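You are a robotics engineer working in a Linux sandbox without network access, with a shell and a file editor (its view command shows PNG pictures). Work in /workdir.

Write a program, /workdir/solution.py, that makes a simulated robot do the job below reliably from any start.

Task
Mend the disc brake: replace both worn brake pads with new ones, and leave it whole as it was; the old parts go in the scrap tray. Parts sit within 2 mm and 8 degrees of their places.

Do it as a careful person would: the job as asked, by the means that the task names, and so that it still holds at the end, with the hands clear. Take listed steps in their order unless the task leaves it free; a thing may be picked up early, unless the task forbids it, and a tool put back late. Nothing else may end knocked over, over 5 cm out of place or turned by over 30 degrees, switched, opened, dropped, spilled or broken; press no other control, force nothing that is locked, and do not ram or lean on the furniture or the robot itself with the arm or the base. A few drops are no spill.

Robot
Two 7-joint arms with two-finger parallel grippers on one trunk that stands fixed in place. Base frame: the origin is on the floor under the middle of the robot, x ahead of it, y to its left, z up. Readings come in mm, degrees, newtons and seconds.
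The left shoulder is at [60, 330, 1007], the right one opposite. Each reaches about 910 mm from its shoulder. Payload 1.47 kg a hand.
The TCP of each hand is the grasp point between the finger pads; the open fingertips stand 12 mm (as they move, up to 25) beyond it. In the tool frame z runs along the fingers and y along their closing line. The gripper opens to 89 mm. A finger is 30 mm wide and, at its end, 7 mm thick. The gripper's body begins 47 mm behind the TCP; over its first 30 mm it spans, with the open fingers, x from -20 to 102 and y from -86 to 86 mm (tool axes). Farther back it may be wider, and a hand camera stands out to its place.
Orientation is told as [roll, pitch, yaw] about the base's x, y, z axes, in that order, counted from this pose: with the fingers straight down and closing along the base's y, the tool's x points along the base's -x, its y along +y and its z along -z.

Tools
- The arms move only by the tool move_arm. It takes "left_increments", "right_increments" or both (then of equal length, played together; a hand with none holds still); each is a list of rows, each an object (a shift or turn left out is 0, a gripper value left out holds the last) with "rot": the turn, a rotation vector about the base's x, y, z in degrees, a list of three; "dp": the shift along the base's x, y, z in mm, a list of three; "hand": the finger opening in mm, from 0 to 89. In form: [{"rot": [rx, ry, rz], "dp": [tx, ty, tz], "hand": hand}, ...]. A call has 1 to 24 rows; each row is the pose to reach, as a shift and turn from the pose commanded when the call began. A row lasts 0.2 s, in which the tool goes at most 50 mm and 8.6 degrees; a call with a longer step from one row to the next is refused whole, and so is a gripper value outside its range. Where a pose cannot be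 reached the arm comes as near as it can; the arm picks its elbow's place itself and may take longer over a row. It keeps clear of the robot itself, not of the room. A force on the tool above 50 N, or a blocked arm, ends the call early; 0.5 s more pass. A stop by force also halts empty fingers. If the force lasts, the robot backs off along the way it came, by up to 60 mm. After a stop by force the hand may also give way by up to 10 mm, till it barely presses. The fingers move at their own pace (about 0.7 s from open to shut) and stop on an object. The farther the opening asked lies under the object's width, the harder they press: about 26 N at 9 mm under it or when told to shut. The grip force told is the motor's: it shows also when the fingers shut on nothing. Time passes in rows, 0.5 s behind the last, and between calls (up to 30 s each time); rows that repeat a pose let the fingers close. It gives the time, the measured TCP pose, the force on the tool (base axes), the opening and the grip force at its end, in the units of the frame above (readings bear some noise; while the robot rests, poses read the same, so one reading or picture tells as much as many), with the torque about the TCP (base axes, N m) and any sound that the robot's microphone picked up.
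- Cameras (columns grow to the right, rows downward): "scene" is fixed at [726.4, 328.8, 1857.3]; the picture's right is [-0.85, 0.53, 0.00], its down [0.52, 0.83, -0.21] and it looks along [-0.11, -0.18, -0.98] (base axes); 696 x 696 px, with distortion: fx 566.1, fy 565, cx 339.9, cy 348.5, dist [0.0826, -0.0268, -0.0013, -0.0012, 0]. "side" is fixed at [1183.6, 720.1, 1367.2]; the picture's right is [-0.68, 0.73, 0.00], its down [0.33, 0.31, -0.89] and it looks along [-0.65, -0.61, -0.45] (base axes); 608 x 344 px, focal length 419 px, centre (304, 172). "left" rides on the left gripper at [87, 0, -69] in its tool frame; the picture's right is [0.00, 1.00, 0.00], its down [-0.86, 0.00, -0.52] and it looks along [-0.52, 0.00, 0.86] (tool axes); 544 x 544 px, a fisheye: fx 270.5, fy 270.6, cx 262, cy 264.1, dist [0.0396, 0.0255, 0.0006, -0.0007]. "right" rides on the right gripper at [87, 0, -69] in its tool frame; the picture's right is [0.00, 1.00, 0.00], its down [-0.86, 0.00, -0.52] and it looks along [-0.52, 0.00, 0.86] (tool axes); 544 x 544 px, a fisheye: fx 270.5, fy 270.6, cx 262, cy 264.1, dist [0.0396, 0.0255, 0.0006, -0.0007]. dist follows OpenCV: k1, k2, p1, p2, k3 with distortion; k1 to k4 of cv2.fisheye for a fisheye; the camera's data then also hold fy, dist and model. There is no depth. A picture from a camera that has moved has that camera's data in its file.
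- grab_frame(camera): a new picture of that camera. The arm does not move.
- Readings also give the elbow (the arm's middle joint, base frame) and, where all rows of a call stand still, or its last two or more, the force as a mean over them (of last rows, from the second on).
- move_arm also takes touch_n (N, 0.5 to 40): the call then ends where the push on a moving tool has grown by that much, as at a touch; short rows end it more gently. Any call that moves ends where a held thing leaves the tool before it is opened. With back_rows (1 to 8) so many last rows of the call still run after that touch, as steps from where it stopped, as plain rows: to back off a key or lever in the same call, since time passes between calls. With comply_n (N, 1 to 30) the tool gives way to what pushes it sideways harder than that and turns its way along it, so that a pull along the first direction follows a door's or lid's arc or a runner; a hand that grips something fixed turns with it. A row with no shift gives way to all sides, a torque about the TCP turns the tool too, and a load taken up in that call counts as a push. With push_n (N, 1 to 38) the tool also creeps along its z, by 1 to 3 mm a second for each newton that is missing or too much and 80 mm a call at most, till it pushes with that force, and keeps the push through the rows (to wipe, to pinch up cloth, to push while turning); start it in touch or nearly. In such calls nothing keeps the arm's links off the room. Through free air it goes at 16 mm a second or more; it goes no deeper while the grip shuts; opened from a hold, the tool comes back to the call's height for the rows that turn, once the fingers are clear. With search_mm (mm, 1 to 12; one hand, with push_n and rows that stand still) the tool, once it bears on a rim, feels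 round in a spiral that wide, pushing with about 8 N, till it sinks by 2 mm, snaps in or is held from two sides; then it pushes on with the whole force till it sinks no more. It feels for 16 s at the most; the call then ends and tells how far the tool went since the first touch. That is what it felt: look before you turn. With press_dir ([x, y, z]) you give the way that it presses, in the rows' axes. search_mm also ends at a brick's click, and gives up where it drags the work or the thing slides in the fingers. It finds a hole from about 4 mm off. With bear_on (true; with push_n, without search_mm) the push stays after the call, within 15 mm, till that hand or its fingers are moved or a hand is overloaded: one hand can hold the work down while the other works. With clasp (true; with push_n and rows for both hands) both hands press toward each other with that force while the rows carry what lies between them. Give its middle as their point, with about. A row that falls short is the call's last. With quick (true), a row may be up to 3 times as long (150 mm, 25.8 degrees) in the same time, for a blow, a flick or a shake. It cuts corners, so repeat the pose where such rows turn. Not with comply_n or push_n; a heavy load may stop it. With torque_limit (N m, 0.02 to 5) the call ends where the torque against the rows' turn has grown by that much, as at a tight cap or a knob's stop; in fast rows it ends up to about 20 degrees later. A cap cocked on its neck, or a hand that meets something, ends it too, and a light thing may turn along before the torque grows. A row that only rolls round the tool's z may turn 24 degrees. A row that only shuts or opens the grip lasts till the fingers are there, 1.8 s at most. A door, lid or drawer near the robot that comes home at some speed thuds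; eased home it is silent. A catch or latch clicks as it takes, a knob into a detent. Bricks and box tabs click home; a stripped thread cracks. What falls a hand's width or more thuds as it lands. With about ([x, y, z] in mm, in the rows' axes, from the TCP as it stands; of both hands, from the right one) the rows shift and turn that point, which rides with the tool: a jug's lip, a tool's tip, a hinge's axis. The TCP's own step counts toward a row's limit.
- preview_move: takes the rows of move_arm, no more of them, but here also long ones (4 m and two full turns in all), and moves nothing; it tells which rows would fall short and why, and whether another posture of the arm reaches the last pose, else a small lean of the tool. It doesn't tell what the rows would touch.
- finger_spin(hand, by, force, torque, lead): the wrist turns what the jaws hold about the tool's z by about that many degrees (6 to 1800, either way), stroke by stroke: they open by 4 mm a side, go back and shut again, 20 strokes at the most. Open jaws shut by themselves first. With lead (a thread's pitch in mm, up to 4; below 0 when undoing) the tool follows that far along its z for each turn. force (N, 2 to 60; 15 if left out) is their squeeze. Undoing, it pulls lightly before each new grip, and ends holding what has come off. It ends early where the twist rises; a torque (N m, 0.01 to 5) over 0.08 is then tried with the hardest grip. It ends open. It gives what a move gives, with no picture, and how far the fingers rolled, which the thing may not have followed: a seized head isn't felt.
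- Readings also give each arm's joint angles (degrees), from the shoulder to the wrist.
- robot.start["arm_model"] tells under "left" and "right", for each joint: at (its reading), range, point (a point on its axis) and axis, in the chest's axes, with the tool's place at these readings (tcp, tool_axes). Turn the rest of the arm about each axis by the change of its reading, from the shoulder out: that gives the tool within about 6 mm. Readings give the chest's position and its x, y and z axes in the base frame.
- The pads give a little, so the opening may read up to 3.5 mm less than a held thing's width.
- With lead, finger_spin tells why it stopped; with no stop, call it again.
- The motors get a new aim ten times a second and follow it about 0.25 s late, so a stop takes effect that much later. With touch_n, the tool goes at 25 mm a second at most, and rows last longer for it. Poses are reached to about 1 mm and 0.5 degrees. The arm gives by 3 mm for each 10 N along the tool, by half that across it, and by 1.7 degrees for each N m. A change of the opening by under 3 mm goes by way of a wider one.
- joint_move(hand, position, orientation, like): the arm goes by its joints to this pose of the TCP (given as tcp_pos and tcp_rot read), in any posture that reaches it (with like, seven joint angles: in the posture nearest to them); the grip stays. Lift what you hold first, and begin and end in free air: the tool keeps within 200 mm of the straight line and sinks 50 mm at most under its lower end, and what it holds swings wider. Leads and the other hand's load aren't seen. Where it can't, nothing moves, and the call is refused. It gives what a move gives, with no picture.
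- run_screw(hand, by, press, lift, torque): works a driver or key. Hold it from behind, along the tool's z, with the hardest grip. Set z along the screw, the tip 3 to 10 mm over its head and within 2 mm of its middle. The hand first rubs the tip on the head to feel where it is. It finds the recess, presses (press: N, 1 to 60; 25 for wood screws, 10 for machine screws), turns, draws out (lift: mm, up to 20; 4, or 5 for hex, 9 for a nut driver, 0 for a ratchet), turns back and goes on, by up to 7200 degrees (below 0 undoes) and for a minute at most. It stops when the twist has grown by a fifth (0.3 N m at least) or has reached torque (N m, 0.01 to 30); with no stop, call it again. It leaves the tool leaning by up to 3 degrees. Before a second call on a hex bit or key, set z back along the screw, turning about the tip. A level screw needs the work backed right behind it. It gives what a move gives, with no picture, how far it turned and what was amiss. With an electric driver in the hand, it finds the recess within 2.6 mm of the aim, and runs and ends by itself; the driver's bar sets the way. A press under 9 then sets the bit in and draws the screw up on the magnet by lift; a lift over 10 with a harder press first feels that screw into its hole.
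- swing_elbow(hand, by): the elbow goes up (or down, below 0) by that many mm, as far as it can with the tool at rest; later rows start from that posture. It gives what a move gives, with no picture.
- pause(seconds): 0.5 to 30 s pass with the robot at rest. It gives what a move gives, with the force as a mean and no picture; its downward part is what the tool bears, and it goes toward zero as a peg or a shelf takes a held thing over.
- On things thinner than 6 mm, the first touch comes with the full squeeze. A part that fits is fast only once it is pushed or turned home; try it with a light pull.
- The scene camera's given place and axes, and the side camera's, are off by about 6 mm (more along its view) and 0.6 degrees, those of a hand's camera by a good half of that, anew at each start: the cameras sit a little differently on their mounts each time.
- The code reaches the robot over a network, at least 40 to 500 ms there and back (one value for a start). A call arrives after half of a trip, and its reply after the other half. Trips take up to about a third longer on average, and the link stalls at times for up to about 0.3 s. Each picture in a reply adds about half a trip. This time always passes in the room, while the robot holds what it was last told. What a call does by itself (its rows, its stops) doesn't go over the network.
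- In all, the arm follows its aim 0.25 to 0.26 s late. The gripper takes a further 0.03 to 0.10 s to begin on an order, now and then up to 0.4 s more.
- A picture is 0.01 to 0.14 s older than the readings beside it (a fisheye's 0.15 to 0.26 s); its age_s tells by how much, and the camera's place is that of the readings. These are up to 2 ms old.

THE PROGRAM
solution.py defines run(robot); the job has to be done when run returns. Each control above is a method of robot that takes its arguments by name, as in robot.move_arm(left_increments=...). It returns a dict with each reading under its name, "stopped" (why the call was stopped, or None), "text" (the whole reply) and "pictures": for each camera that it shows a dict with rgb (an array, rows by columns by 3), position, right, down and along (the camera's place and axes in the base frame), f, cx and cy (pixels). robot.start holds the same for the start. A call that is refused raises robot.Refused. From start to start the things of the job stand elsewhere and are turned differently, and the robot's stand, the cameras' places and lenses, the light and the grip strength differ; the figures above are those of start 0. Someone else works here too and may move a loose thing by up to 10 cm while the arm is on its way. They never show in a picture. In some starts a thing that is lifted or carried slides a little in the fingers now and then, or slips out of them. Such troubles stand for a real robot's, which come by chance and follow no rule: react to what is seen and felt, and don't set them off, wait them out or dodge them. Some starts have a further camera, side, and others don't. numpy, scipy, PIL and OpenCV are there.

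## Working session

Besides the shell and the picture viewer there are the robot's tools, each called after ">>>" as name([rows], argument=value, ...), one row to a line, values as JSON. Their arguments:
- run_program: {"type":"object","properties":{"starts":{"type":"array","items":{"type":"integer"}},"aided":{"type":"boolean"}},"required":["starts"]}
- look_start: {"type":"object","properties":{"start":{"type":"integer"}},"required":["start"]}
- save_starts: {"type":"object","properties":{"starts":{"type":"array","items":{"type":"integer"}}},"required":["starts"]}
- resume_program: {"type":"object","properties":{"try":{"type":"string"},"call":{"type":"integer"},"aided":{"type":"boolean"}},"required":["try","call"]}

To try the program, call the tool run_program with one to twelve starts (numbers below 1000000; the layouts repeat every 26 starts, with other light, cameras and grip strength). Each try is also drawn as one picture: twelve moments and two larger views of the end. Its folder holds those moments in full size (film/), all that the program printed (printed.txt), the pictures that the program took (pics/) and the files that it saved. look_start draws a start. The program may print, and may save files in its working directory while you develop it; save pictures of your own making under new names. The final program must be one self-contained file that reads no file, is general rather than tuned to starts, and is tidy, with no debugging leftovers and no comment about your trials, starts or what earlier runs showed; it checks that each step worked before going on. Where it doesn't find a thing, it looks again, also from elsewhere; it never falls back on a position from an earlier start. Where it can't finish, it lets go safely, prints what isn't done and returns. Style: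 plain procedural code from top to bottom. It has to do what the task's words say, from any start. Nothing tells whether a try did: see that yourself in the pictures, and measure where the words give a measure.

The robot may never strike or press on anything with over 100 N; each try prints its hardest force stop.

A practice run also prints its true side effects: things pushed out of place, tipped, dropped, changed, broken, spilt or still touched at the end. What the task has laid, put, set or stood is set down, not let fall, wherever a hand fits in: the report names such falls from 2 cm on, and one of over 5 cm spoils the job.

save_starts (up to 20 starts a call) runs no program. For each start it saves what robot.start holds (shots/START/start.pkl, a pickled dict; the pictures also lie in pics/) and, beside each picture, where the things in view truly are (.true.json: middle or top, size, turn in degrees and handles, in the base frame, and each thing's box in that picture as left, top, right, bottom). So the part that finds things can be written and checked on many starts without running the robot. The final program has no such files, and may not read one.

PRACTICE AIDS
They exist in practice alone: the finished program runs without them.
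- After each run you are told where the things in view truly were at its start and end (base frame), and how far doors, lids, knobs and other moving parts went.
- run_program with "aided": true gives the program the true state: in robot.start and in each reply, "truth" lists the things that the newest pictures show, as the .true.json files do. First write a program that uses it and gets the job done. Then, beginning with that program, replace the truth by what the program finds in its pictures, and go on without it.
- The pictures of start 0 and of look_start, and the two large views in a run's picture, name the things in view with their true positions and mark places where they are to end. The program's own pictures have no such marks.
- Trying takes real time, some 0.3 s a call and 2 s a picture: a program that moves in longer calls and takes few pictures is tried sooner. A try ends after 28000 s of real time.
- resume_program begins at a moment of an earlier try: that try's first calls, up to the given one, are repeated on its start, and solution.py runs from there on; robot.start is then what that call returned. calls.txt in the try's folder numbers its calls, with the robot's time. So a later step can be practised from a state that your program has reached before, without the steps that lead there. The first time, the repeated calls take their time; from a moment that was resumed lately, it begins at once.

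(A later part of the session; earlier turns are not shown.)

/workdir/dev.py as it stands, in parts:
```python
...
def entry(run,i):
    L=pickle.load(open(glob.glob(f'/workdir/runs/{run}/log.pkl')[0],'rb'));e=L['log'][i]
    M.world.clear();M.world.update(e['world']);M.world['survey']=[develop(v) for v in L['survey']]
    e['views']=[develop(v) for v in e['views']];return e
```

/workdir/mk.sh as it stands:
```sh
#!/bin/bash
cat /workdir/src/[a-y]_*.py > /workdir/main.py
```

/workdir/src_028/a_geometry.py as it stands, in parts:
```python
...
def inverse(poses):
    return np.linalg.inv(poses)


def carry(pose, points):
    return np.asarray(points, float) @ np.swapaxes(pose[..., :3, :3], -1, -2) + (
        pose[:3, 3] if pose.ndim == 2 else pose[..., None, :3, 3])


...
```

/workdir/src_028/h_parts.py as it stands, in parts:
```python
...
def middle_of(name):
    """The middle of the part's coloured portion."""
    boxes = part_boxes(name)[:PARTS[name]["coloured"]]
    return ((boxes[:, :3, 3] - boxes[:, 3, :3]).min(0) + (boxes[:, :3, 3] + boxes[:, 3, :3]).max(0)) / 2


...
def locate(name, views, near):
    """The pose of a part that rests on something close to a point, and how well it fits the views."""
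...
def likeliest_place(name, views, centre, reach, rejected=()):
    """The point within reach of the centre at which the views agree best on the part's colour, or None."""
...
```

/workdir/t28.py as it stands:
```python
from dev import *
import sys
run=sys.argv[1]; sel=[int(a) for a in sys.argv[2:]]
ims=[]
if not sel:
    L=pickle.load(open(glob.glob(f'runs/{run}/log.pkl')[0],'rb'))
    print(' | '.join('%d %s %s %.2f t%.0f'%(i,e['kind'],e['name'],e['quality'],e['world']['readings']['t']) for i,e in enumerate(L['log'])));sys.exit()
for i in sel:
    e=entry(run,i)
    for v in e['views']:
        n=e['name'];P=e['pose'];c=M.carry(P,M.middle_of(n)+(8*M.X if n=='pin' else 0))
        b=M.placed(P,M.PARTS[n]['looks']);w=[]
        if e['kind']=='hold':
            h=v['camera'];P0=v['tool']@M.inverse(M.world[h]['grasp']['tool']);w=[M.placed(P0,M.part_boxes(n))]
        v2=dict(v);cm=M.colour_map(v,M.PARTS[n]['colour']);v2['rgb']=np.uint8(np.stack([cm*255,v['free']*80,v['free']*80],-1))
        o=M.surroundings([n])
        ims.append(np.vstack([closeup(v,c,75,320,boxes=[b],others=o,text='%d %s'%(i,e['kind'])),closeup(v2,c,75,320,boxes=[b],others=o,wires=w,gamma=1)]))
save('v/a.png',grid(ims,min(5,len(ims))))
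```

```bash
cd /workdir; export OMP_NUM_THREADS=1; ./mk.sh; python3 t28.py 028_start128 31 32 33 34; cp v/a.png v/b.png; python3 t28.py 028_start109 | tr '|' '\n' | grep -n -A3 "out pin"; cat src/e_pictures.py
```

```text
34: 33 out pin 3.00 t697 
35- 34 locate pin 0.37 t711 
36- 35 locate pin 0.36 t711 
37- 36 locate pin 0.39 t711 

# ---------------------------------------------------------------- pictures

def make_view(camera, picture):
    place = carry(tool_pose(camera), world[camera]["lens"]) if camera in HANDS else picture["position"]
    view = dict(picture, camera=camera, given=shift(*place))
    axes = np.stack([picture["right"], picture["down"], picture["along"]], 1)
    view["given"][:3, :3] = Rotation.from_matrix(axes).as_matrix()
    view["focal"] = np.array([picture["f"], picture.get("fy", picture["f"])])
    view["centre"] = np.array([picture["cx"], picture["cy"]])
    view["tone"] = 16 * np.sqrt(picture["rgb"].astype(np.float32))
    view["log"] = np.log(cv2.GaussianBlur(picture["rgb"].astype(np.float32), (0, 0), 0.7) + 8)
    view["robot"] = join(*[placed(tool_pose(hand), gripper(opening_of(hand))[:11]) if hand == camera else whole_arm(hand)
                           for hand in HANDS])
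    rows, columns = picture["rgb"].shape[:2]
    grid = combinations(range(2, rows, 4), range(2, columns, 4)).T[:, ::-1]
    free = ~covers(view, grid, view["robot"]) & (rays(view, grid) @ view["given"][:3, 2] > 0.42)
    view["free"] = cv2.resize(np.uint8(free).reshape(len(range(2, rows, 4)), -1), (columns, rows), interpolation=cv2.INTER_NEAREST)
    return view


def take_picture(camera):
    return make_view(camera, world["robot"].grab_frame(camera=camera)["pictures"][camera])


def eye_pose(view, mount=None):
    if view["camera"] not in HANDS:
        return view["given"]
    return view["given"] @ nudge(world[view["camera"]]["mount"] if mount is None else mount)


def fisheye_radius(view, angle):
    return angle * np.polyval([*view["dist"][::-1], 1], angle ** 2)


def distorted(view, flat):
    k1, k2, p1, p2, k3 = view.get("dist", np.zeros(5))
    square = (flat ** 2).sum(-1, keepdims=True)
    return flat * (np.polyval([k3, k2, k1, 1], square) + 2 * (flat @ [p2, p1])[..., None]) + square * [p2, p1]


def project(view, points, mount=None):
    """Pixels of points; those outside the lens's field land far off the picture."""
    local = carry(inverse(eye_pose(view, mount)), points)
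    radius = length(local[..., :2])[..., None] + 1e-9
    angle = np.arctan2(radius, local[..., 2:])
    if view.get("model") == "fisheye":
        flat = local[..., :2] / radius * fisheye_radius(view, angle)
    else:
        flat = np.where(angle < 1.05, distorted(view, local[..., :2] / radius * np.tan(np.minimum(angle, 1.05))), 99.0)
    return flat * view["focal"] + view["centre"]


def rays(view, pixels):
    flat = (np.asarray(pixels, float) - view["centre"]) / view["focal"]
    if view.get("model") == "fisheye":
        table = np.linspace(0, 1.5, 1500)
        angle = np.interp(length(flat), fisheye_radius(view, table), table)[:, None]
        local = np.hstack([unit(flat) * np.sin(angle), np.cos(angle)])
    else:
        straight = flat
        for _ in range(6):
            straight = straight + flat - distorted(view, straight)
        local = unit(np.hstack([straight, np.ones((len(flat), 1))]))
    return local @ eye_pose(view)[:3, :3].T


def on_level(view, pixels, height):
    """Where the pixels' rays meet a level plane."""
    eye, directions = eye_pose(view)[:3, 3], rays(view, pixels)
    return eye + directions * (height - eye[2]) / np.minimum(directions[:, 2:], -1e-3)


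def inside(view, pixels, border=4):
    return ((pixels > border) & (pixels < np.array(view["rgb"].shape[1::-1]) - 1 - border)).all(-1)


def sample(image, pixels, how=cv2.INTER_LINEAR):
    count = pixels.size // 2
    table = np.resize(pixels.astype(np.float32), (count // 256 + 1, 256, 2)) if count else np.zeros((1, 1, 2), np.float32)
    values = cv2.remap(image, table, None, how, borderMode=cv2.BORDER_REPLICATE)
    return values.reshape((-1,) + image.shape[2:])[:count].reshape(pixels.shape[:-1] + image.shape[2:])


def box_points(boxes, index, where):
    chosen = boxes[index]
    return (chosen[:, :3, :3] @ (where * chosen[:, 3, :3])[..., None])[..., 0] + chosen[:, :3, 3]


def outer_edges(boxes):
    """Spots along the solid's outer edges: their box, their place in it (-1 to 1) and the edge's axis."""
    index, where, axes = [], [], []
    for k, axis, corner in itertools.product(range(len(boxes)), range(3), itertools.product((-1, 1), repeat=2)):
        count = int(np.clip(boxes[k, 3, axis] * 1.3, 1, 14))
        for along in ((np.arange(count) + 0.5) / count - 0.5) * 1.6:
            index.append(k)
            where.append(np.insert(np.array(corner, float), axis, along))
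            axes.append(axis)
    index, where, axes = np.array(index), np.array(where), np.array(axes)
    outer = np.ones(len(index), bool)
    for side in (1, 2):
        step = 0.3 * np.eye(3)[(axes + side) % 3] - 0.2 * np.eye(3)[(axes - side) % 3]
        beside = box_points(boxes, index, where * (1 + step / boxes[index, 3, :3]))
        local = np.einsum("nmc,mca->nma", beside[:, None] - boxes[:, :3, 3], boxes[:, :3, :3])
        outer &= ~(np.abs(local) < boxes[:, 3, :3]).all(2).any(1)
    return index[outer], where[outer], axes[outer]


def covers(view, pixels, boxes):
    enter, leave = trace(eye_pose(view)[:3, 3], rays(view, pixels), boxes)
    return ((enter < leave) & (leave > 0)).any(1)


def outline(view, boxes, points, directions, others):
    """Which of the edge spots lie in sight on the solid's outline, with their pixels and normals."""
    pixels = project(view, points)
    normals = unit(project(view, points + 0.2 * directions) - pixels)[:, ::-1] * [-1, 1]
    shown = inside(view, pixels) & ~hidden(points, eye_pose(view)[:3, 3], join(boxes, others, view["robot"]))
    shown &= covers(view, pixels + 0.3 * normals, boxes) != covers(view, pixels - 0.3 * normals, boxes)
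    return np.nonzero(shown)[0], pixels[shown], normals[shown]


def find_edges(view, pixels, normals, reach):
    """The picture's edge within reach of each pixel along its normal, and whether there is one."""
    tangents = normals[:, ::-1] * [-1, 1]
    offsets = np.arange(-reach - 1, reach + 1.01, 0.25)
    lines = pixels[:, None] + normals[:, None] * offsets[:, None]
    profile = sum(sample(view["tone"], lines + side * tangents[:, None], cv2.INTER_CUBIC) for side in (-1, 0, 1)) / 3
    slope, offsets = length(profile[:, 4:] - profile[:, :-4]), offsets[2:-2]
    best = (slope * np.exp(-0.5 * (offsets / reach) ** 2)).argmax(1)
    peak = slope[np.arange(len(best)), best]
    weights = np.maximum(slope - 0.6 * peak[:, None], 0) * (np.abs(offsets - offsets[best, None]) < 1.3)
    offset = (weights @ offsets) / (weights.sum(1) + 1e-9)
    return pixels + normals * offset[:, None], (peak > 7) & (best > 0) & (best < len(offsets) - 1)


def fit_edges(views, model, values, stiffness, others, reaches=(4, 3, 2, 1.5, 1.5)):
    """Adjust values, each drawn to zero by its stiffness, till the edges of the boxes model(values) lie on those in the pictures.

    Returns the values and the share of the edges in view that were met.
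    """
    index, where, axes = outer_edges(model(values))
    for reach in reaches:
        boxes, errors, rates, in_view = model(values), [], [], 0
        points = box_points(boxes, index, where)
        varied = np.array([box_points(model(values + step), index, where) for step in 0.1 * np.eye(len(values))])
        for view in views:
            shown, pixels, normals = outline(view, boxes, points, boxes[index, :3, axes], others)
            edges, found = find_edges(view, pixels, normals, reach)
            errors.append(((pixels - edges) * normals).sum(1)[found])
            rates.append(((project(view, varied[:, shown]) - pixels) * normals).sum(2)[:, found] / 0.1)
            in_view += len(shown)
        errors, rates, change = np.concatenate(errors), np.hstack(rates), np.zeros(len(values))
        for _ in range(10):
            weighted = rates / (1 + (4 * (errors + change @ rates) / reach) ** 2)
            change = -np.linalg.solve(weighted @ rates.T + np.diag(stiffness), weighted @ errors + stiffness * values)
        values = values + change
    return values, (np.abs(errors + change @ rates) < 0.6).sum() / max(in_view, 40)
```

View /workdir/v/b.png

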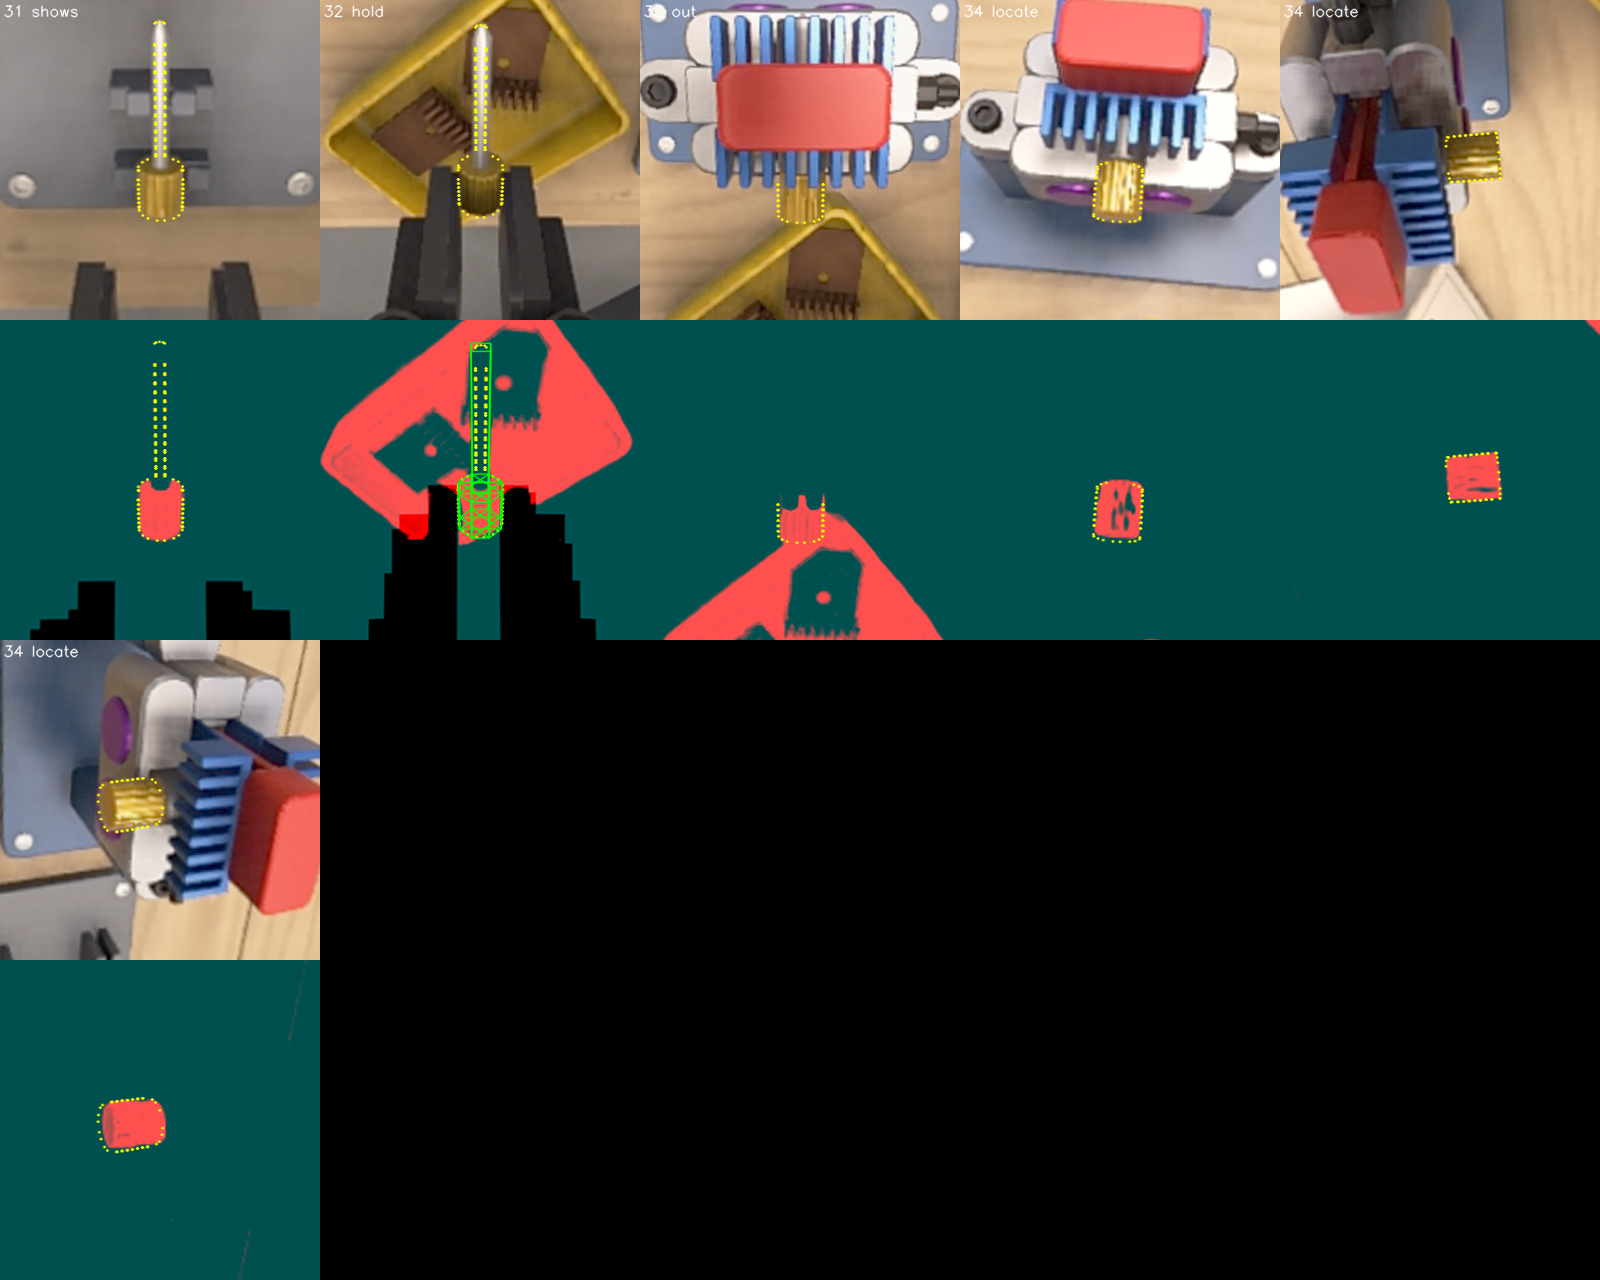

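```bash
cd /workdir; grep -v '^ *$' runs/028_start117/printed.txt | cut -c1-175 | awk '($1>60 && $1<175) || ($1>560 && $1<860)'
```

```text
  78.2   locate second new pad [ 32.34 -98.74   8.26] x[ 0.33 -0.02  0.94] z[ 0.25  0.96 -0.07] q1.08 cpu2
  78.2 PLAN pin -> rack right g0 th0f b3 a10 [-133.2 -125.3   22.1] x[1. 0. 0.] z[0. 0. 1.] cpu0
  92.9    slide [-33.55  -0.16 116.89] err [-0.05 -0.16 -0.2 ] F [-0.1 -0.9 -0.1] w 10.7 22.3  
  95.4    slide [-73.75  -0.2  116.89] err [-0.25 -0.2  -0.2 ] F [ 0.2 -0.7  0.2] w 10.7 21.8 20  heard: pop
  99.4   hold pin [ 0.  -0.3 -0.8  0. ] lead [-0.   0.3  0.8] q0.85/0.87
 103.8    slide [-148.84 -125.16   52.49] err [ 0.3   0.17 11.  ] F [-0.5 -0.3  0.4] w 0.0 17.7 3.5 stopped in row 3 (right hand): the held thing left the tool; the commanded 
 107.5 Setback: the pin did not go into its place
 121.3   locate pin [-122.39 -124.54   26.34] x[ 0.92 -0.02 -0.39] z[ 0.39 -0.01  0.92] q0.90 cpu7
 121.3 PLAN pin -> rack right g0 th0f b3 a7 [-133.2 -125.3   22.1] x[1. 0. 0.] z[0. 0. 1.] cpu0
 135.8   shows pin 0.57
 141.0    slide [-125.54 -124.54   52.29] err [ 0.09 -0.07  0.52] F [-0.9 -0.3  0.2] w 10.7 21.4  
 146.0   hold pin [ 0.  -0.3  0.3  0. ] lead [-0.   0.3 -0.3] q0.73/0.73
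 152.1    slide [-146.34 -125.76   44.79] err [-0.02 -0.43  2.58] F [-1.  -0.3 -0.3] w 10.7 21.9 3.5 T
 166.6   locate pin [-132.73 -125.26   22.27] x[1.   0.   0.03] z[-0.03 -0.    1.  ] q0.96 cpu8
 166.6 PLAN spacer -> rack right g0 th0f b4 a0 [   4.6  -125.07    8.1 ] x[1. 0. 0.] z[0. 0. 1.] cpu1
 561.0   hold second new pad [ 0.1 -0.2  0.2  1.5] lead [-0.7 -0.2 -0.5] q1.03/1.04
 567.6    slide [ -67.34 -124.69   52.79] err [0.3  0.5  2.53] F [0.4 0.8 0.6] w 34.0 22.2 3.5 T
 583.3   locate second new pad [ -40.53 -124.52    7.74] x[-1.    0.   -0.02] z[-0.02 -0.01  1.  ] q0.96 cpu2
 583.3 PLAN second new pad -> brake right g0 th0 b8 a7 [ 4.2  0.  70. ] x[ 1. -0.  0.] z[0. 0. 1.] cpu1
 590.4   shows second new pad 0.96
 596.2    slide [ -54.54 -124.98   62.29] err [ 0.04 -0.16  0.69] F [ 0.5 -0.6 -0.2] w 33.8 22.5  
 602.0 Setback: the right arm was stopped on its way: stopped (right hand): the held thing left the tool; the commanded pose is now the measured one
 644.1   locate second new pad [  0.21 -70.24  10.  ] x[-0.22 -0.71 -0.67] z[ 0.58 -0.65  0.49] q0.86 cpu2
 644.1 PLAN second new pad -> bench right DRAG [ 75.21 -70.18  10.  ] x[-0.22 -0.71 -0.67] z[ 0.58 -0.65  0.49] cpu17
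 678.0    slide [ 17.23 -90.02  54.29] err [-0.95  0.06  9.77] F [0.3 2.9 1.1] w 0.0 13.5 2 T
 702.2   locate second new pad [ 102.32 -108.19    5.9 ] x[-0.2   0.16 -0.97] z[-0.85  0.46  0.25] q0.34 cpu2
 702.2   locate second new pad [ 102.25 -108.7     6.77] x[-0.26  0.05 -0.96] z[-0.83  0.49  0.25] q0.34 cpu2
 702.2   locate second new pad [ 101.95 -109.11    6.35] x[-0.19  0.19 -0.96] z[-0.84  0.48  0.26] q0.32 cpu2
 702.2   locate second new pad [ 102.03 -109.43    6.69] x[-0.15  0.27 -0.95] z[-0.84  0.48  0.27] q0.32 cpu2
 702.2 PLAN second new pad -> bench right g0 th-75f b1 a-7 [-104.31    9.43    1.52] x[-0.29 -0.11 -0.95] z[-0.89 -0.34  0.31] cpu10
 728.0   shows second new pad 0.66
 733.8    slide [ 63.03 -87.58  33.09] err [ 0.08 -0.04 -0.18] F [0.4 0.2 0.8] w 33.6 22.0  
 735.2    slide [ 62.83 -87.58  41.59] err [0.05 0.27 0.34] F [-0.1  0.5  0.1] w 21.8 0.1 10 stopped in row 2 (right hand): the held thing left the tool; the commanded pose is
 739.4 Setback: the second new pad did not come away in the fingers
 757.1   locate second new pad [ 53.82 -73.73   1.32] x[ 0.28 -0.15 -0.95] z[ 0.82 -0.47  0.32] q1.04 cpu2
 757.1 PLAN second new pad -> bench left g6 th-69 b1 a-7 [-148.74   19.68    1.52] x[-0.09 -0.3  -0.95] z[-0.27 -0.91  0.31] cpu11
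 809.3   shows second new pad 0.78
 815.2    slide [ 56.54 -76.06  28.9 ] err [0.14 0.29 0.55] F [ 0.2  0.2 -0.7] w 34.5 21.6  
 829.1   hold second new pad [-0.1  0.9 -0.9  1.4] lead [ 0.9 -0.1  1. ] q0.77/0.78
 834.9    slide [-150.83   17.1    29.  ] err [0.22 0.5  6.4 ] F [ 0.6 -0.1  0. ] w 34.1 21.8 2.5 T
 850.3   locate second new pad [-147.73   19.49    1.22] x[-0.11 -0.29 -0.95] z[-0.27 -0.91  0.31] q0.80 cpu2
 850.3 PLAN second new pad -> rack left g5 th-30 b-5 a1 [ -39.39 -124.98    8.3 ] x[ 1. -0.  0.] z[0. 0. 1.] cpu1
```

```bash
cd /workdir; grep -v '^ *$' runs/028_start120/printed.txt | cut -c1-175 | awk '($1>380 && $1<470) || ($1>640 && $1<760)'; for s in 109 121 123; do grep -v '^ *$' runs/028_start$s/printed.txt | grep -E "locate|PLAN|Setb" | cut -c1-150 | awk '$1<690' | grep -v -E "worn|PLAN (pin|spacer)"; echo; done
```

```text
 381.5   locate first new pad [154.07  37.39   4.32] x[-0.05 -0.08  1.  ] z[-0.54 -0.83 -0.1 ] q1.07 cpu2
 381.5 PLAN first new pad -> rack left g0 th45f b4 a-10 [ -39.89 -124.9     8.3 ] x[-1.  0.  0.] z[0. 0. 1.] cpu1
 391.3   shows first new pad 0.90
 397.6    slide [128.22  -1.43  28.02] err [-0.24  0.39  0.62] F [-1.2 -0.1  0.5] w 34.1 24.7  
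 407.9   hold first new pad [ -0.7   0.3   4.  -25.7] lead [15.   0.4  6.8] q0.37/1.10
 407.9 Setback: the first new pad has slid in the fingers
 410.4 PLAN first new pad -> rack left g0 th19f b5 a-11 [ -83.89 -124.87    8.3 ] x[-1.  0.  0.] z[0. 0. 1.] cpu0
 413.3   hold first new pad [-0.4  0.2  0.8 -0.5] lead [ 0.9  0.2 -0.4] q1.16/1.16
 417.7    slide [-106.7  -125.68   75.52] err [-0.39 -0.83 17.3 ] F [-0.7  0.7  0.6] w 34.1 25.2 3.5 T
 421.7    slide [-106.2  -125.08   75.72] err [ 0.11 -0.23 17.5 ] F [ 0.9  0.3 -0.4] w 34.1 24.8 3.75 T
 425.7    slide [-107.   -124.78   75.82] err [-0.09  0.07 17.6 ] F [-0.   0.8  1.4] w 34.1 24.8 4.0 T
 429.2    slide [-106.   -124.18   75.72] err [-0.29  0.67 17.5 ] F [-0.3  0.1  0.7] w 34.1 24.7 4.25 T
 433.3    slide [-107.1  -125.08   75.72] err [-0.79 -0.23 17.5 ] F [0.1 0.4 1.1] w 34.1 24.8 4.5 T
 437.2    slide [-107.   -124.68   75.52] err [-0.09  0.17 17.3 ] F [-0.4 -0.   0.1] w 34.1 25.2 4.75 T
 441.2    slide [-105.6  -124.98   75.92] err [ 0.11 -0.13 17.7 ] F [-0.3 -0.3  0.4] w 34.1 25.0 5.0 T
 445.3    slide [-106.7  -124.88   75.92] err [ 0.81 -0.04 17.7 ] F [0.4 1.1 0.4] w 34.1 24.9 5.25 T
 449.1    slide [-104.8  -124.18   76.62] err [ 0.31  0.67 18.4 ] F [-0.5  0.3  0.7] w 34.1 24.9 5.5 T
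 455.7    slide [-108.1  -125.38   60.92] err [ 0.01 -0.54  2.7 ] F [-0.3 -0.5  0.9] w 34.1 25.5 5.75 T
 645.4   hold second new pad [ 0.1  0.  -0.2 -0.7] lead [-0.2 -0.   0.3] q1.28/1.28
 666.0   shows second new pad 0.52
 666.0 PLAN spacer -> brake left g0 th0 b4 a-0 [ 0. -0. 74.] x[-1.  0.  0.] z[0. 0. 1.] cpu1
 671.0   shows spacer 0.58
 675.5    slide [   2.8  -125.51   84.82] err [-0.24 -0.44 10.67] F [-0.7  0.2  0.9] w 35.4 0.5 3 T
 678.0 Setback: the spacer did not come away in the fingers
 691.7   locate spacer [   4.34 -129.16    8.36] x[-1.   -0.02 -0.01] z[-0.01 -0.01  1.  ] q1.01 cpu2
 691.7 PLAN spacer -> brake left g0 th0 b4 a-0 [ 0. -0. 74.] x[-1.  0.  0.] z[0. 0. 1.] cpu1
 702.2   shows spacer 0.90
 708.9    slide [   4.2  -128.41   74.22] err [0.7  1.24 0.06] F [-0.   0.3 -0.1] w 28.0 24.8  
 716.1   hold spacer [-0.   0.1 -0.4  0.5] lead [ 0.4 -0.1  0.4] q1.26/1.26
 725.5    slide [  1.42  -0.91 153.22] err [ 0.72 -0.91 15.6 ] F [-0.2 -0.5  0.8] w 28.0 24.4 3.5 T
 727.4    slide [  1.22  -1.21 152.42] err [ 0.52 -1.21 15.3 ] F [-0.2 -0.4 -0.9] w 28.0 24.5 7.199999999999999 T
 741.9   shows spacer 0.71
 741.9 PLAN pin -> brake left g0 th0f b3 a10 [-17.5  -0.   95. ] x[1. 0. 0.] z[0. 0. 1.] cpu0
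 747.0   shows pin 0.67
 753.7    slide [-150.3  -126.21   44.42] err [-1.26 -1.4   0.23] F [0.4 0.8 2.1] w 11.0 24.4  
 759.8   hold pin [ 0.  -0.3  0.2  0. ] lead [ 0.   0.3 -0.2] q0.84/0.84
  61.0   locate first new pad [ 39.36 -96.    11.15] x[-0.08  0.04  1.  ] z[-0.9   0.42 -0.09] q1.08 cpu2
  77.3   locate second new pad [-105.1   -56.84    3.28] x[0.09 0.02 1.  ] z[ 0.99  0.09 -0.1 ] q1.03 cpu2
  77.3 PLAN first new pad -> bench right g3 th90 b4 a4 [ 91.35 110.42   3.92] x[-0.01 -0.09  1.  ] z[-0.09 -0.99 -0.09] cpu8
 135.1   locate first new pad [ 90.71 110.37   3.47] x[-0.01 -0.09  1.  ] z[-0.09 -0.99 -0.09] q1.10 cpu2
 135.1 PLAN first new pad -> rack left g5 th60 b1 a10 [ -83.9  -124.91    8.3 ] x[-1.  0.  0.] z[0. 0. 1.] cpu1
 214.4   locate first new pad [ -83.58 -124.95    8.14] x[-1.    0.   -0.05] z[-0.05  0.01  1.  ] q0.94 cpu2
 261.4   locate pin [-131.72 -124.44   22.28] x[ 1.   -0.01  0.03] z[-0.03  0.    1.  ] q1.17 cpu8
 313.9   locate spacer [   6.4  -124.58    8.58] x[1.   0.01 0.06] z[-0.06 -0.01  1.  ] q1.00 cpu2
 416.5 PLAN first new pad -> brake left g0 th15f b10 a0 [-4.2  0.  70. ] x[-1.  0.  0.] z[0. 0. 1.] cpu3
 460.3 PLAN second new pad -> bench right g2 th105f b2 a-0 [167.38  37.08   3.92] x[-0.07 -0.05  1.  ] z[-0.79 -0.61 -0.09] cpu7
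 524.3   locate second new pad [166.88  38.06   2.83] x[-0.07 -0.06  1.  ] z[-0.78 -0.61 -0.09] q1.11 cpu2
 524.3 PLAN second new pad -> rack left g0 th60 b4 a10 [ -39.89 -124.91    8.3 ] x[-1.  0.  0.] z[0. 0. 1.] cpu0
 584.4   locate second new pad [ -39.54 -124.55    8.22] x[-1.   -0.01 -0.06] z[-0.06  0.    1.  ] q0.87 cpu2
 584.4 PLAN second new pad -> brake left g0 th-30 b13 a10 [ 4.2 -0.  70. ] x[1. 0. 0.] z[0. 0. 1.] cpu1

  73.7   locate first new pad [ 30.27 -67.23  11.49] x[-0.08  0.01  1.  ] z[-0.99 -0.09 -0.08] q1.07 cpu2
  94.7   locate second new pad [-107.46   25.88    3.57] x[ 0.08 -0.07  0.99] z[ 0.55 -0.83 -0.1 ] q0.84 cpu2
 141.9   locate pin [-133.09 -124.21   21.65] x[1.   0.01 0.04] z[-0.04 -0.    1.  ] q0.65 cpu7
 141.9   locate pin [-132.99 -124.02   21.46] x[ 1.   -0.01  0.03] z[-0.03  0.    1.  ] q0.60 cpu7
 141.9   locate pin [-133.07 -123.99   21.51] x[ 1.   -0.01  0.03] z[-0.03  0.    1.  ] q0.62 cpu7
 141.9   locate pin [-132.98 -124.08   21.73] x[ 1.   -0.    0.02] z[-0.02  0.    1.  ] q0.55 cpu7
 216.8   locate spacer [   5.75 -127.3     7.75] x[ 1.   -0.    0.04] z[-0.04  0.04  1.  ] q0.78 cpu2
 333.8 PLAN first new pad -> bench right g3 th90 b4 a3 [162.81  98.01   3.92] x[-0.04 -0.08  1.  ] z[-0.46 -0.88 -0.09] cpu12
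 402.6   locate first new pad [163.53  97.77   3.8 ] x[-0.02 -0.1   0.99] z[-0.48 -0.87 -0.1 ] q0.80 cpu2
 402.6 PLAN first new pad -> rack right g0 th45f b4 a-10 [ -39.99 -125.22    8.3 ] x[-1.  0.  0.] z[0. 0. 1.] cpu1
 461.2   locate first new pad [ -40.18 -125.1     8.22] x[-1.   -0.   -0.05] z[-0.05  0.01  1.  ] q0.86 cpu2
 461.2 PLAN first new pad -> brake right g0 th0 b8 a-0 [-4.2  0.  70. ] x[-1.  0.  0.] z[0. 0. 1.] cpu2
 505.0 PLAN second new pad -> bench right g5 th90f b-1 a3 [-130.16   15.54    3.92] x[ 0.05 -0.07  1.  ] z[ 0.54 -0.84 -0.09] cpu10
 522.5 Setback: the second new pad is no longer where it was
 541.0   locate second new pad [-117.63  -19.28   36.31] x[-0.36 -0.93  0.01] z[-0.79  0.3  -0.53] q0.08 cpu2
 541.0   locate second new pad [-121.59  -17.14   43.23] x[-0.37 -0.93 -0.01] z[-0.76  0.31 -0.56] q0.03 cpu2
 541.0   locate second new pad [-123.57  -19.39   45.41] x[-0.54 -0.83 -0.16] z[-0.57  0.5  -0.65] q0.03 cpu2
 541.0   locate second new pad [-130.56  -28.01   35.97] x[0.65 0.76 0.07] z[-0.62  0.58 -0.53] q0.05 cpu2
 578.2   locate second new pad [-172.57   15.07    3.4 ] x[ 0.05 -0.08  1.  ] z[ 0.55 -0.83 -0.1 ] q0.95 cpu2
 578.2 PLAN second new pad -> rack right g0 th45f b4 a-10 [ -39.99 -125.22    8.3 ] x[-1.  0.  0.] z[0. 0. 1.] cpu0
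 642.2   locate second new pad [ -37.88 -126.2     9.69] x[-0.99  0.   -0.11] z[-0.11  0.03  0.99] q0.71 cpu2
 642.2   locate second new pad [ -40.37 -125.05    8.58] x[-1.   -0.   -0.05] z[-0.05  0.    1.  ] q0.76 cpu2
 642.2 PLAN second new pad -> brake right g0 th-15 b13 a7 [ 4.2  0.  70. ] x[ 1. -0.  0.] z[0. 0. 1.] cpu1

  64.3   locate first new pad [-48.28 -39.53   3.48] x[-0.08  0.02  1.  ] z[-0.99  0.11 -0.08] q0.94 cpu2
  83.3   locate second new pad [-168.65   19.88    3.89] x[0.09 0.05 0.99] z[ 0.94  0.33 -0.1 ] q1.06 cpu2
 130.7   locate pin [-132.87 -125.14   20.55] x[1. 0. 0.] z[-0. -0.  1.] q1.03 cpu6
 185.7   locate spacer [   6.08 -125.75    6.94] x[1.   0.01 0.03] z[-0.03  0.02  1.  ] q0.87 cpu2
 294.9 PLAN first new pad -> rack left g0 th45f b4 a-10 [ -39.97 -124.99    8.3 ] x[-1.  0.  0.] z[0. 0. 1.] cpu1
 378.3   locate first new pad [ -39.67 -124.86    8.25] x[-1.   -0.   -0.05] z[-0.05  0.01  1.  ] q1.08 cpu3
 378.3 PLAN first new pad -> brake left g0 th30f b8 a-0 [-4.2 -0.  70. ] x[-1.  0.  0.] z[0. 0. 1.] cpu3
 425.3 PLAN second new pad -> bench left g2 th90 b4 a3 [-167.08   12.82    3.92] x[ 0.04 -0.08  1.  ] z[ 0.47 -0.88 -0.09] cpu9
 440.5 Setback: the second new pad is no longer where it was
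 486.6   locate second new pad [-92.16  24.37   3.61] x[0.09 0.02 1.  ] z[ 0.93  0.35 -0.09] q1.01 cpu2
 486.6 PLAN second new pad -> bench left g0 th120 b2 a-10 [-104.36   -2.44    3.92] x[-0.09  0.02  1.  ] z[-0.98  0.17 -0.09] cpu7
 543.7   locate second new pad [-103.73   -2.84    3.5 ] x[-0.08  0.01  1.  ] z[-0.98  0.19 -0.08] q1.00 cpu2
 543.7 PLAN second new pad -> rack left g0 th45f b4 a-10 [ -83.97 -124.92    8.3 ] x[-1.  0.  0.] z[0. 0. 1.] cpu0
 594.4   locate second new pad [ -83.6  -125.16    8.09] x[-1.    0.   -0.05] z[-0.05 -0.    1.  ] q1.00 cpu2
 594.4 PLAN second new pad -> brake left g0 th-30 b10 a7 [ 4.2 -0.  70. ] x[ 1. -0.  0.] z[0. 0. 1.] cpu1
```

```bash
cd /workdir; export OMP_NUM_THREADS=1; python3 t28.py 028_start117 | tr '|' '\n' | grep -E "t(6[0-9][0-9]|7[0-9][0-9])"; sed -n 60,100p dev.py
```

```text
 29 locate second new pad 0.86 t644 
 30 locate second new pad 0.34 t702 
 31 locate second new pad 0.34 t702 
 32 locate second new pad 0.32 t702 
 33 locate second new pad 0.32 t702 
 34 shows second new pad 0.66 t728 
 35 locate second new pad 1.04 t757 
def fullworld(s):
    L=logof(s);W=M.world;W['parts']={};rack=W['rack'];M.set_brake(W['brake']);W['rack']=rack
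    R={**pickle.load(open('/workdir/p0.pkl','rb')),**pickle.load(open('/workdir/p1.pkl','rb'))}
    for i,n in enumerate(M.NEW_PADS): W['parts'][n]=R[s,i]
    for h in M.HANDS: W[h]['holds']=None;W[h]['links']=M.build_arm(start(s)['arm_model'][h],W['chest'])['links']
    W['hand']=L['cal'][0]['camera'];W['survey']=L['over'][1:]+L['cal']
    return L
    
def gdesc(name,g):
    gr=M.PARTS[name]['grips'];T=g['tool']
    ks=[k for k in range(len(gr)) if abs(2*gr[k,3,1]-g['width'])<.01]
    k=min(ks,key=lambda k:np.linalg.norm(M.carry(M.inverse(T),gr[k,:3,3])-[0,0,20]))
    G=M.inverse(np.vstack([gr[k,:3],[0,0,0,1]]))@T;c=M.inverse(G)[:3,3]
    return 'g%d th%d%s b%.0f a%.0f'%(k,round(np.degrees(np.arctan2(-G[0,2],-G[2,2]))),'f' if G[1,1]<0 else '',M.tip_length(g['width'])-c[2],c[0])
def truefurniture(L):
    W=M.world
    for t in L['truth']:
        if t['name']=='scrap tray': W['tray']=M.shift(*t['centre'][:2],820.)@M.turn(M.Z,t['yaw'])
def stripped():
    W=M.world
    for n in M.WORN_PADS: W['parts'].pop(n)
    for n in ('pin','spacer'): W['parts'][n]=M.fixture_seats(n,'rack')[0]['pose']

def develop(v):
    v=dict(v);v.update(tone=16*np.sqrt(v['rgb'].astype(np.float32)),log=np.log(cv2.GaussianBlur(v['rgb'].astype(np.float32),(0,0),0.7)+8));return v
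def entry(run,i):
    L=pickle.load(open(glob.glob(f'/workdir/runs/{run}/log.pkl')[0],'rb'));e=L['log'][i]
    M.world.clear();M.world.update(e['world']);M.world['survey']=[develop(v) for v in L['survey']]
    e['views']=[develop(v) for v in e['views']];return e
```

```bash
cd /workdir; export OMP_NUM_THREADS=1; python3 t28.py 028_start117 29 30 34 35
```

```text
(no output)
```

View /workdir/v/a.png

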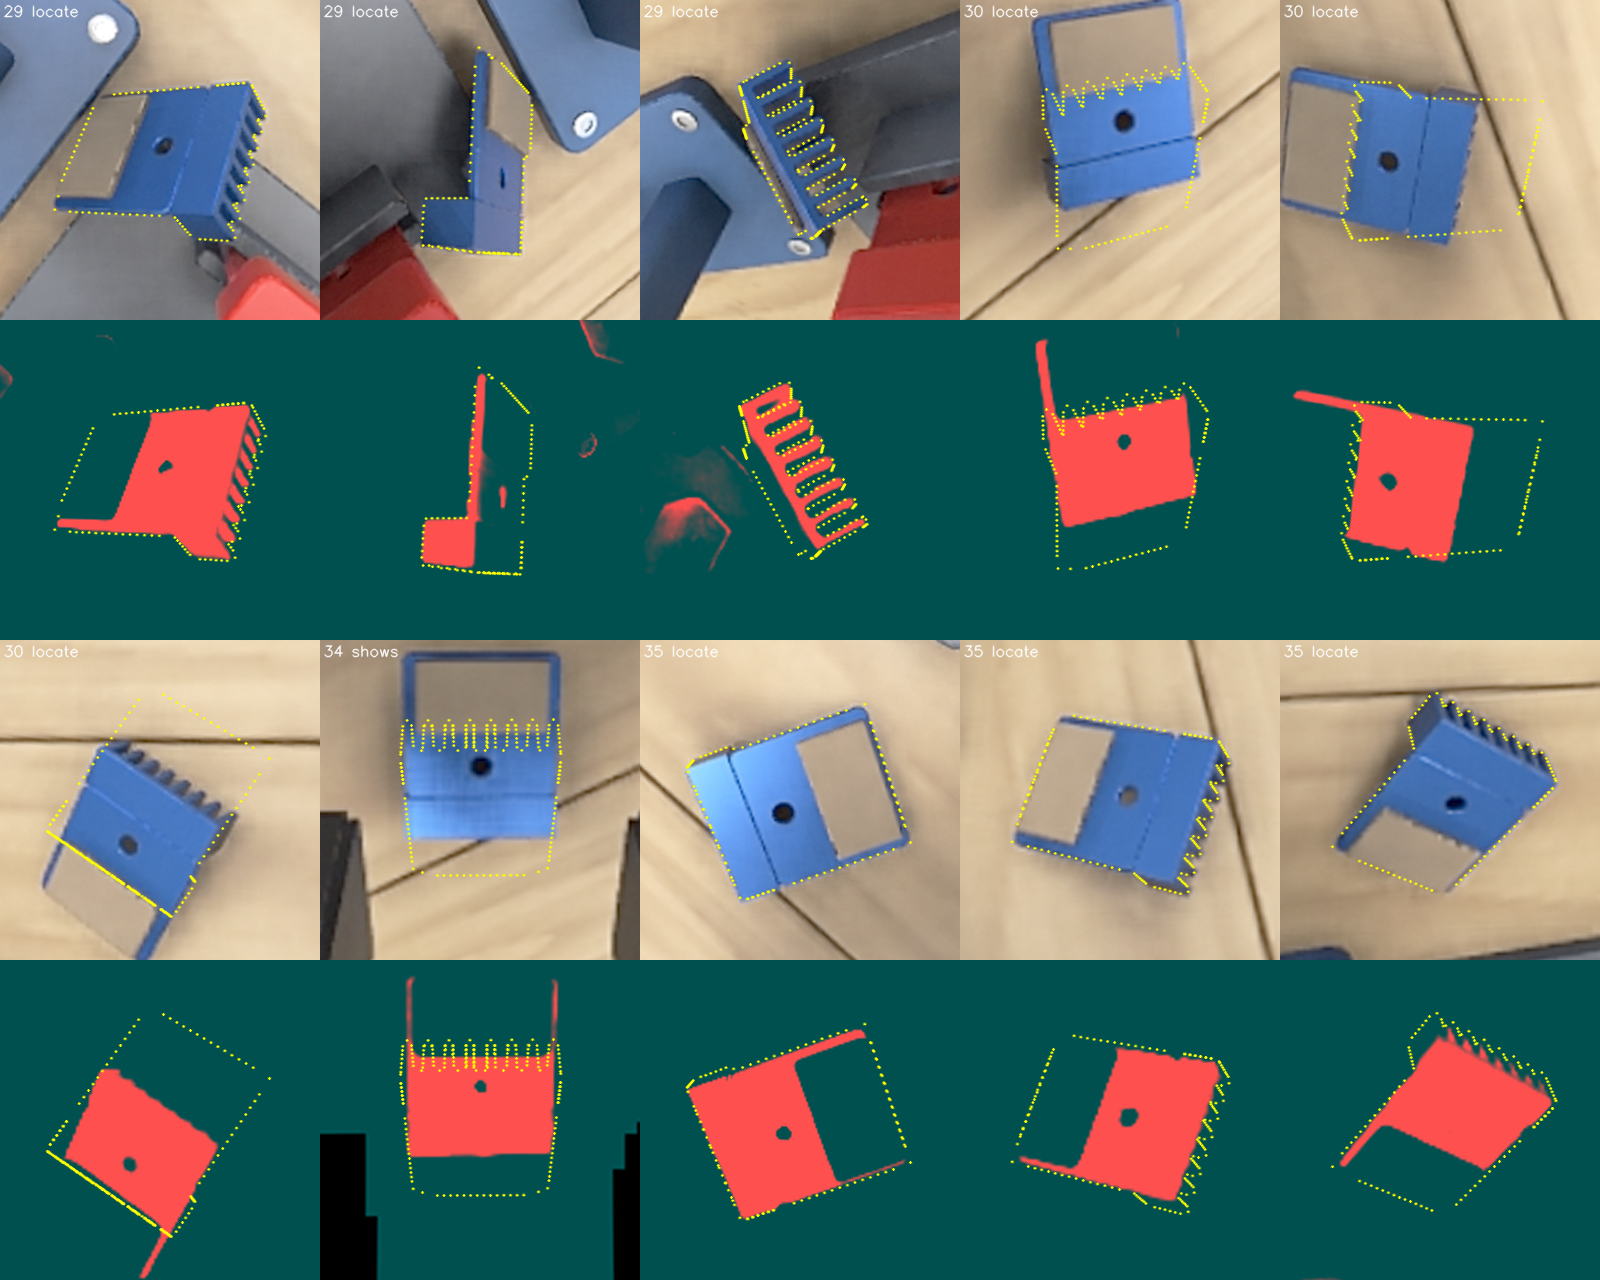

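```bash
cd /workdir; export OMP_NUM_THREADS=1; cat > t53.py <<'E'
from dev import *
e=entry('028_start117',30);W=M.world;n=e['name'];V=e['views']
def pd(P):
    L=M.inverse(W['brake'])@P;return '%s x%s z%s'%(L[:3,3].round(1),L[:3,0].round(2),L[:3,2].round(2))
B=lambda p:M.carry(M.inverse(W['brake']),p).round(1)
near=M.carry(W['parts'][n],M.middle_of(n));print('near',B(near))
spot=M.likeliest_place(n,V,near,28);print('spot',B(spot))
for k in range(4):
    P,q=M.locate(n,V,spot);print(pd(P),q,B(M.carry(P,M.middle_of(n))))
for k in range(6):
    s=spot+np.random.normal(0,5,3)*[1,1,0];P,q=M.locate(n,V,s);print(B(s),pd(P),q,B(M.carry(P,M.middle_of(n))))
E
python3 t53.py
```

```text
near [ 61.1 -87.9  16.5]
spot [ 85.1 -91.9   4. ]
[ 101.1 -109.8    4.7] x[-0.18  0.19 -0.96] z[-0.83  0.49  0.26] 0.3324953079475766 [ 82.5 -98.4   4.6]
[ 102.2 -107.8    3.8] x[-0.21  0.16 -0.96] z[-0.83  0.49  0.26] 0.35153432911805055 [ 83.5 -96.6   3.8]
[ 101.7 -108.7    5.2] x[-0.25  0.07 -0.97] z[-0.84  0.48  0.25] 0.3417355671539114 [ 82.6 -98.2   4.9]
[ 100.9 -109.1   12.8] x[-0.03 -0.12 -0.99] z[-0.86  0.52 -0.04] 0.3600831436942427 [ 82.7 -99.    6.3]
[ 85.4 -93.8   4. ] [ 102.  -108.5    5.6] x[-0.23  0.13 -0.97] z[-0.84  0.48  0.26] 0.32263365249362064 [ 83.1 -97.8   5.5]
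[ 80.  -90.9   4. ] [ 51.8 -79.5   1.7] x[ 0.27 -0.15 -0.95] z[ 0.82 -0.48  0.31] 1.0276411869649815 [ 70.6 -90.5   2.7]
[ 84.8 -99.3   4. ] [ 102.1 -108.9    6.4] x[-0.19  0.2  -0.96] z[-0.84  0.48  0.27] 0.322260690972992 [ 83.4 -97.8   6.4]
[ 84.7 -88.3   4. ] [ 102.2 -108.3    5.9] x[-0.2   0.16 -0.97] z[-0.85  0.47  0.25] 0.3437168211499797 [ 83.2 -97.6   5.5]
[ 92.2 -92.1   4. ] [ 101.6 -108.6    4.5] x[-0.29 -0.   -0.96] z[-0.84  0.49  0.25] 0.36598863993892294 [ 82.4 -98.4   4.2]
[ 79.2 -91.7   4. ] [ 51.9 -79.4   1.6] x[ 0.26 -0.17 -0.95] z[ 0.82 -0.48  0.31] 1.0418573856600108 [ 70.6 -90.5   2.7]
```

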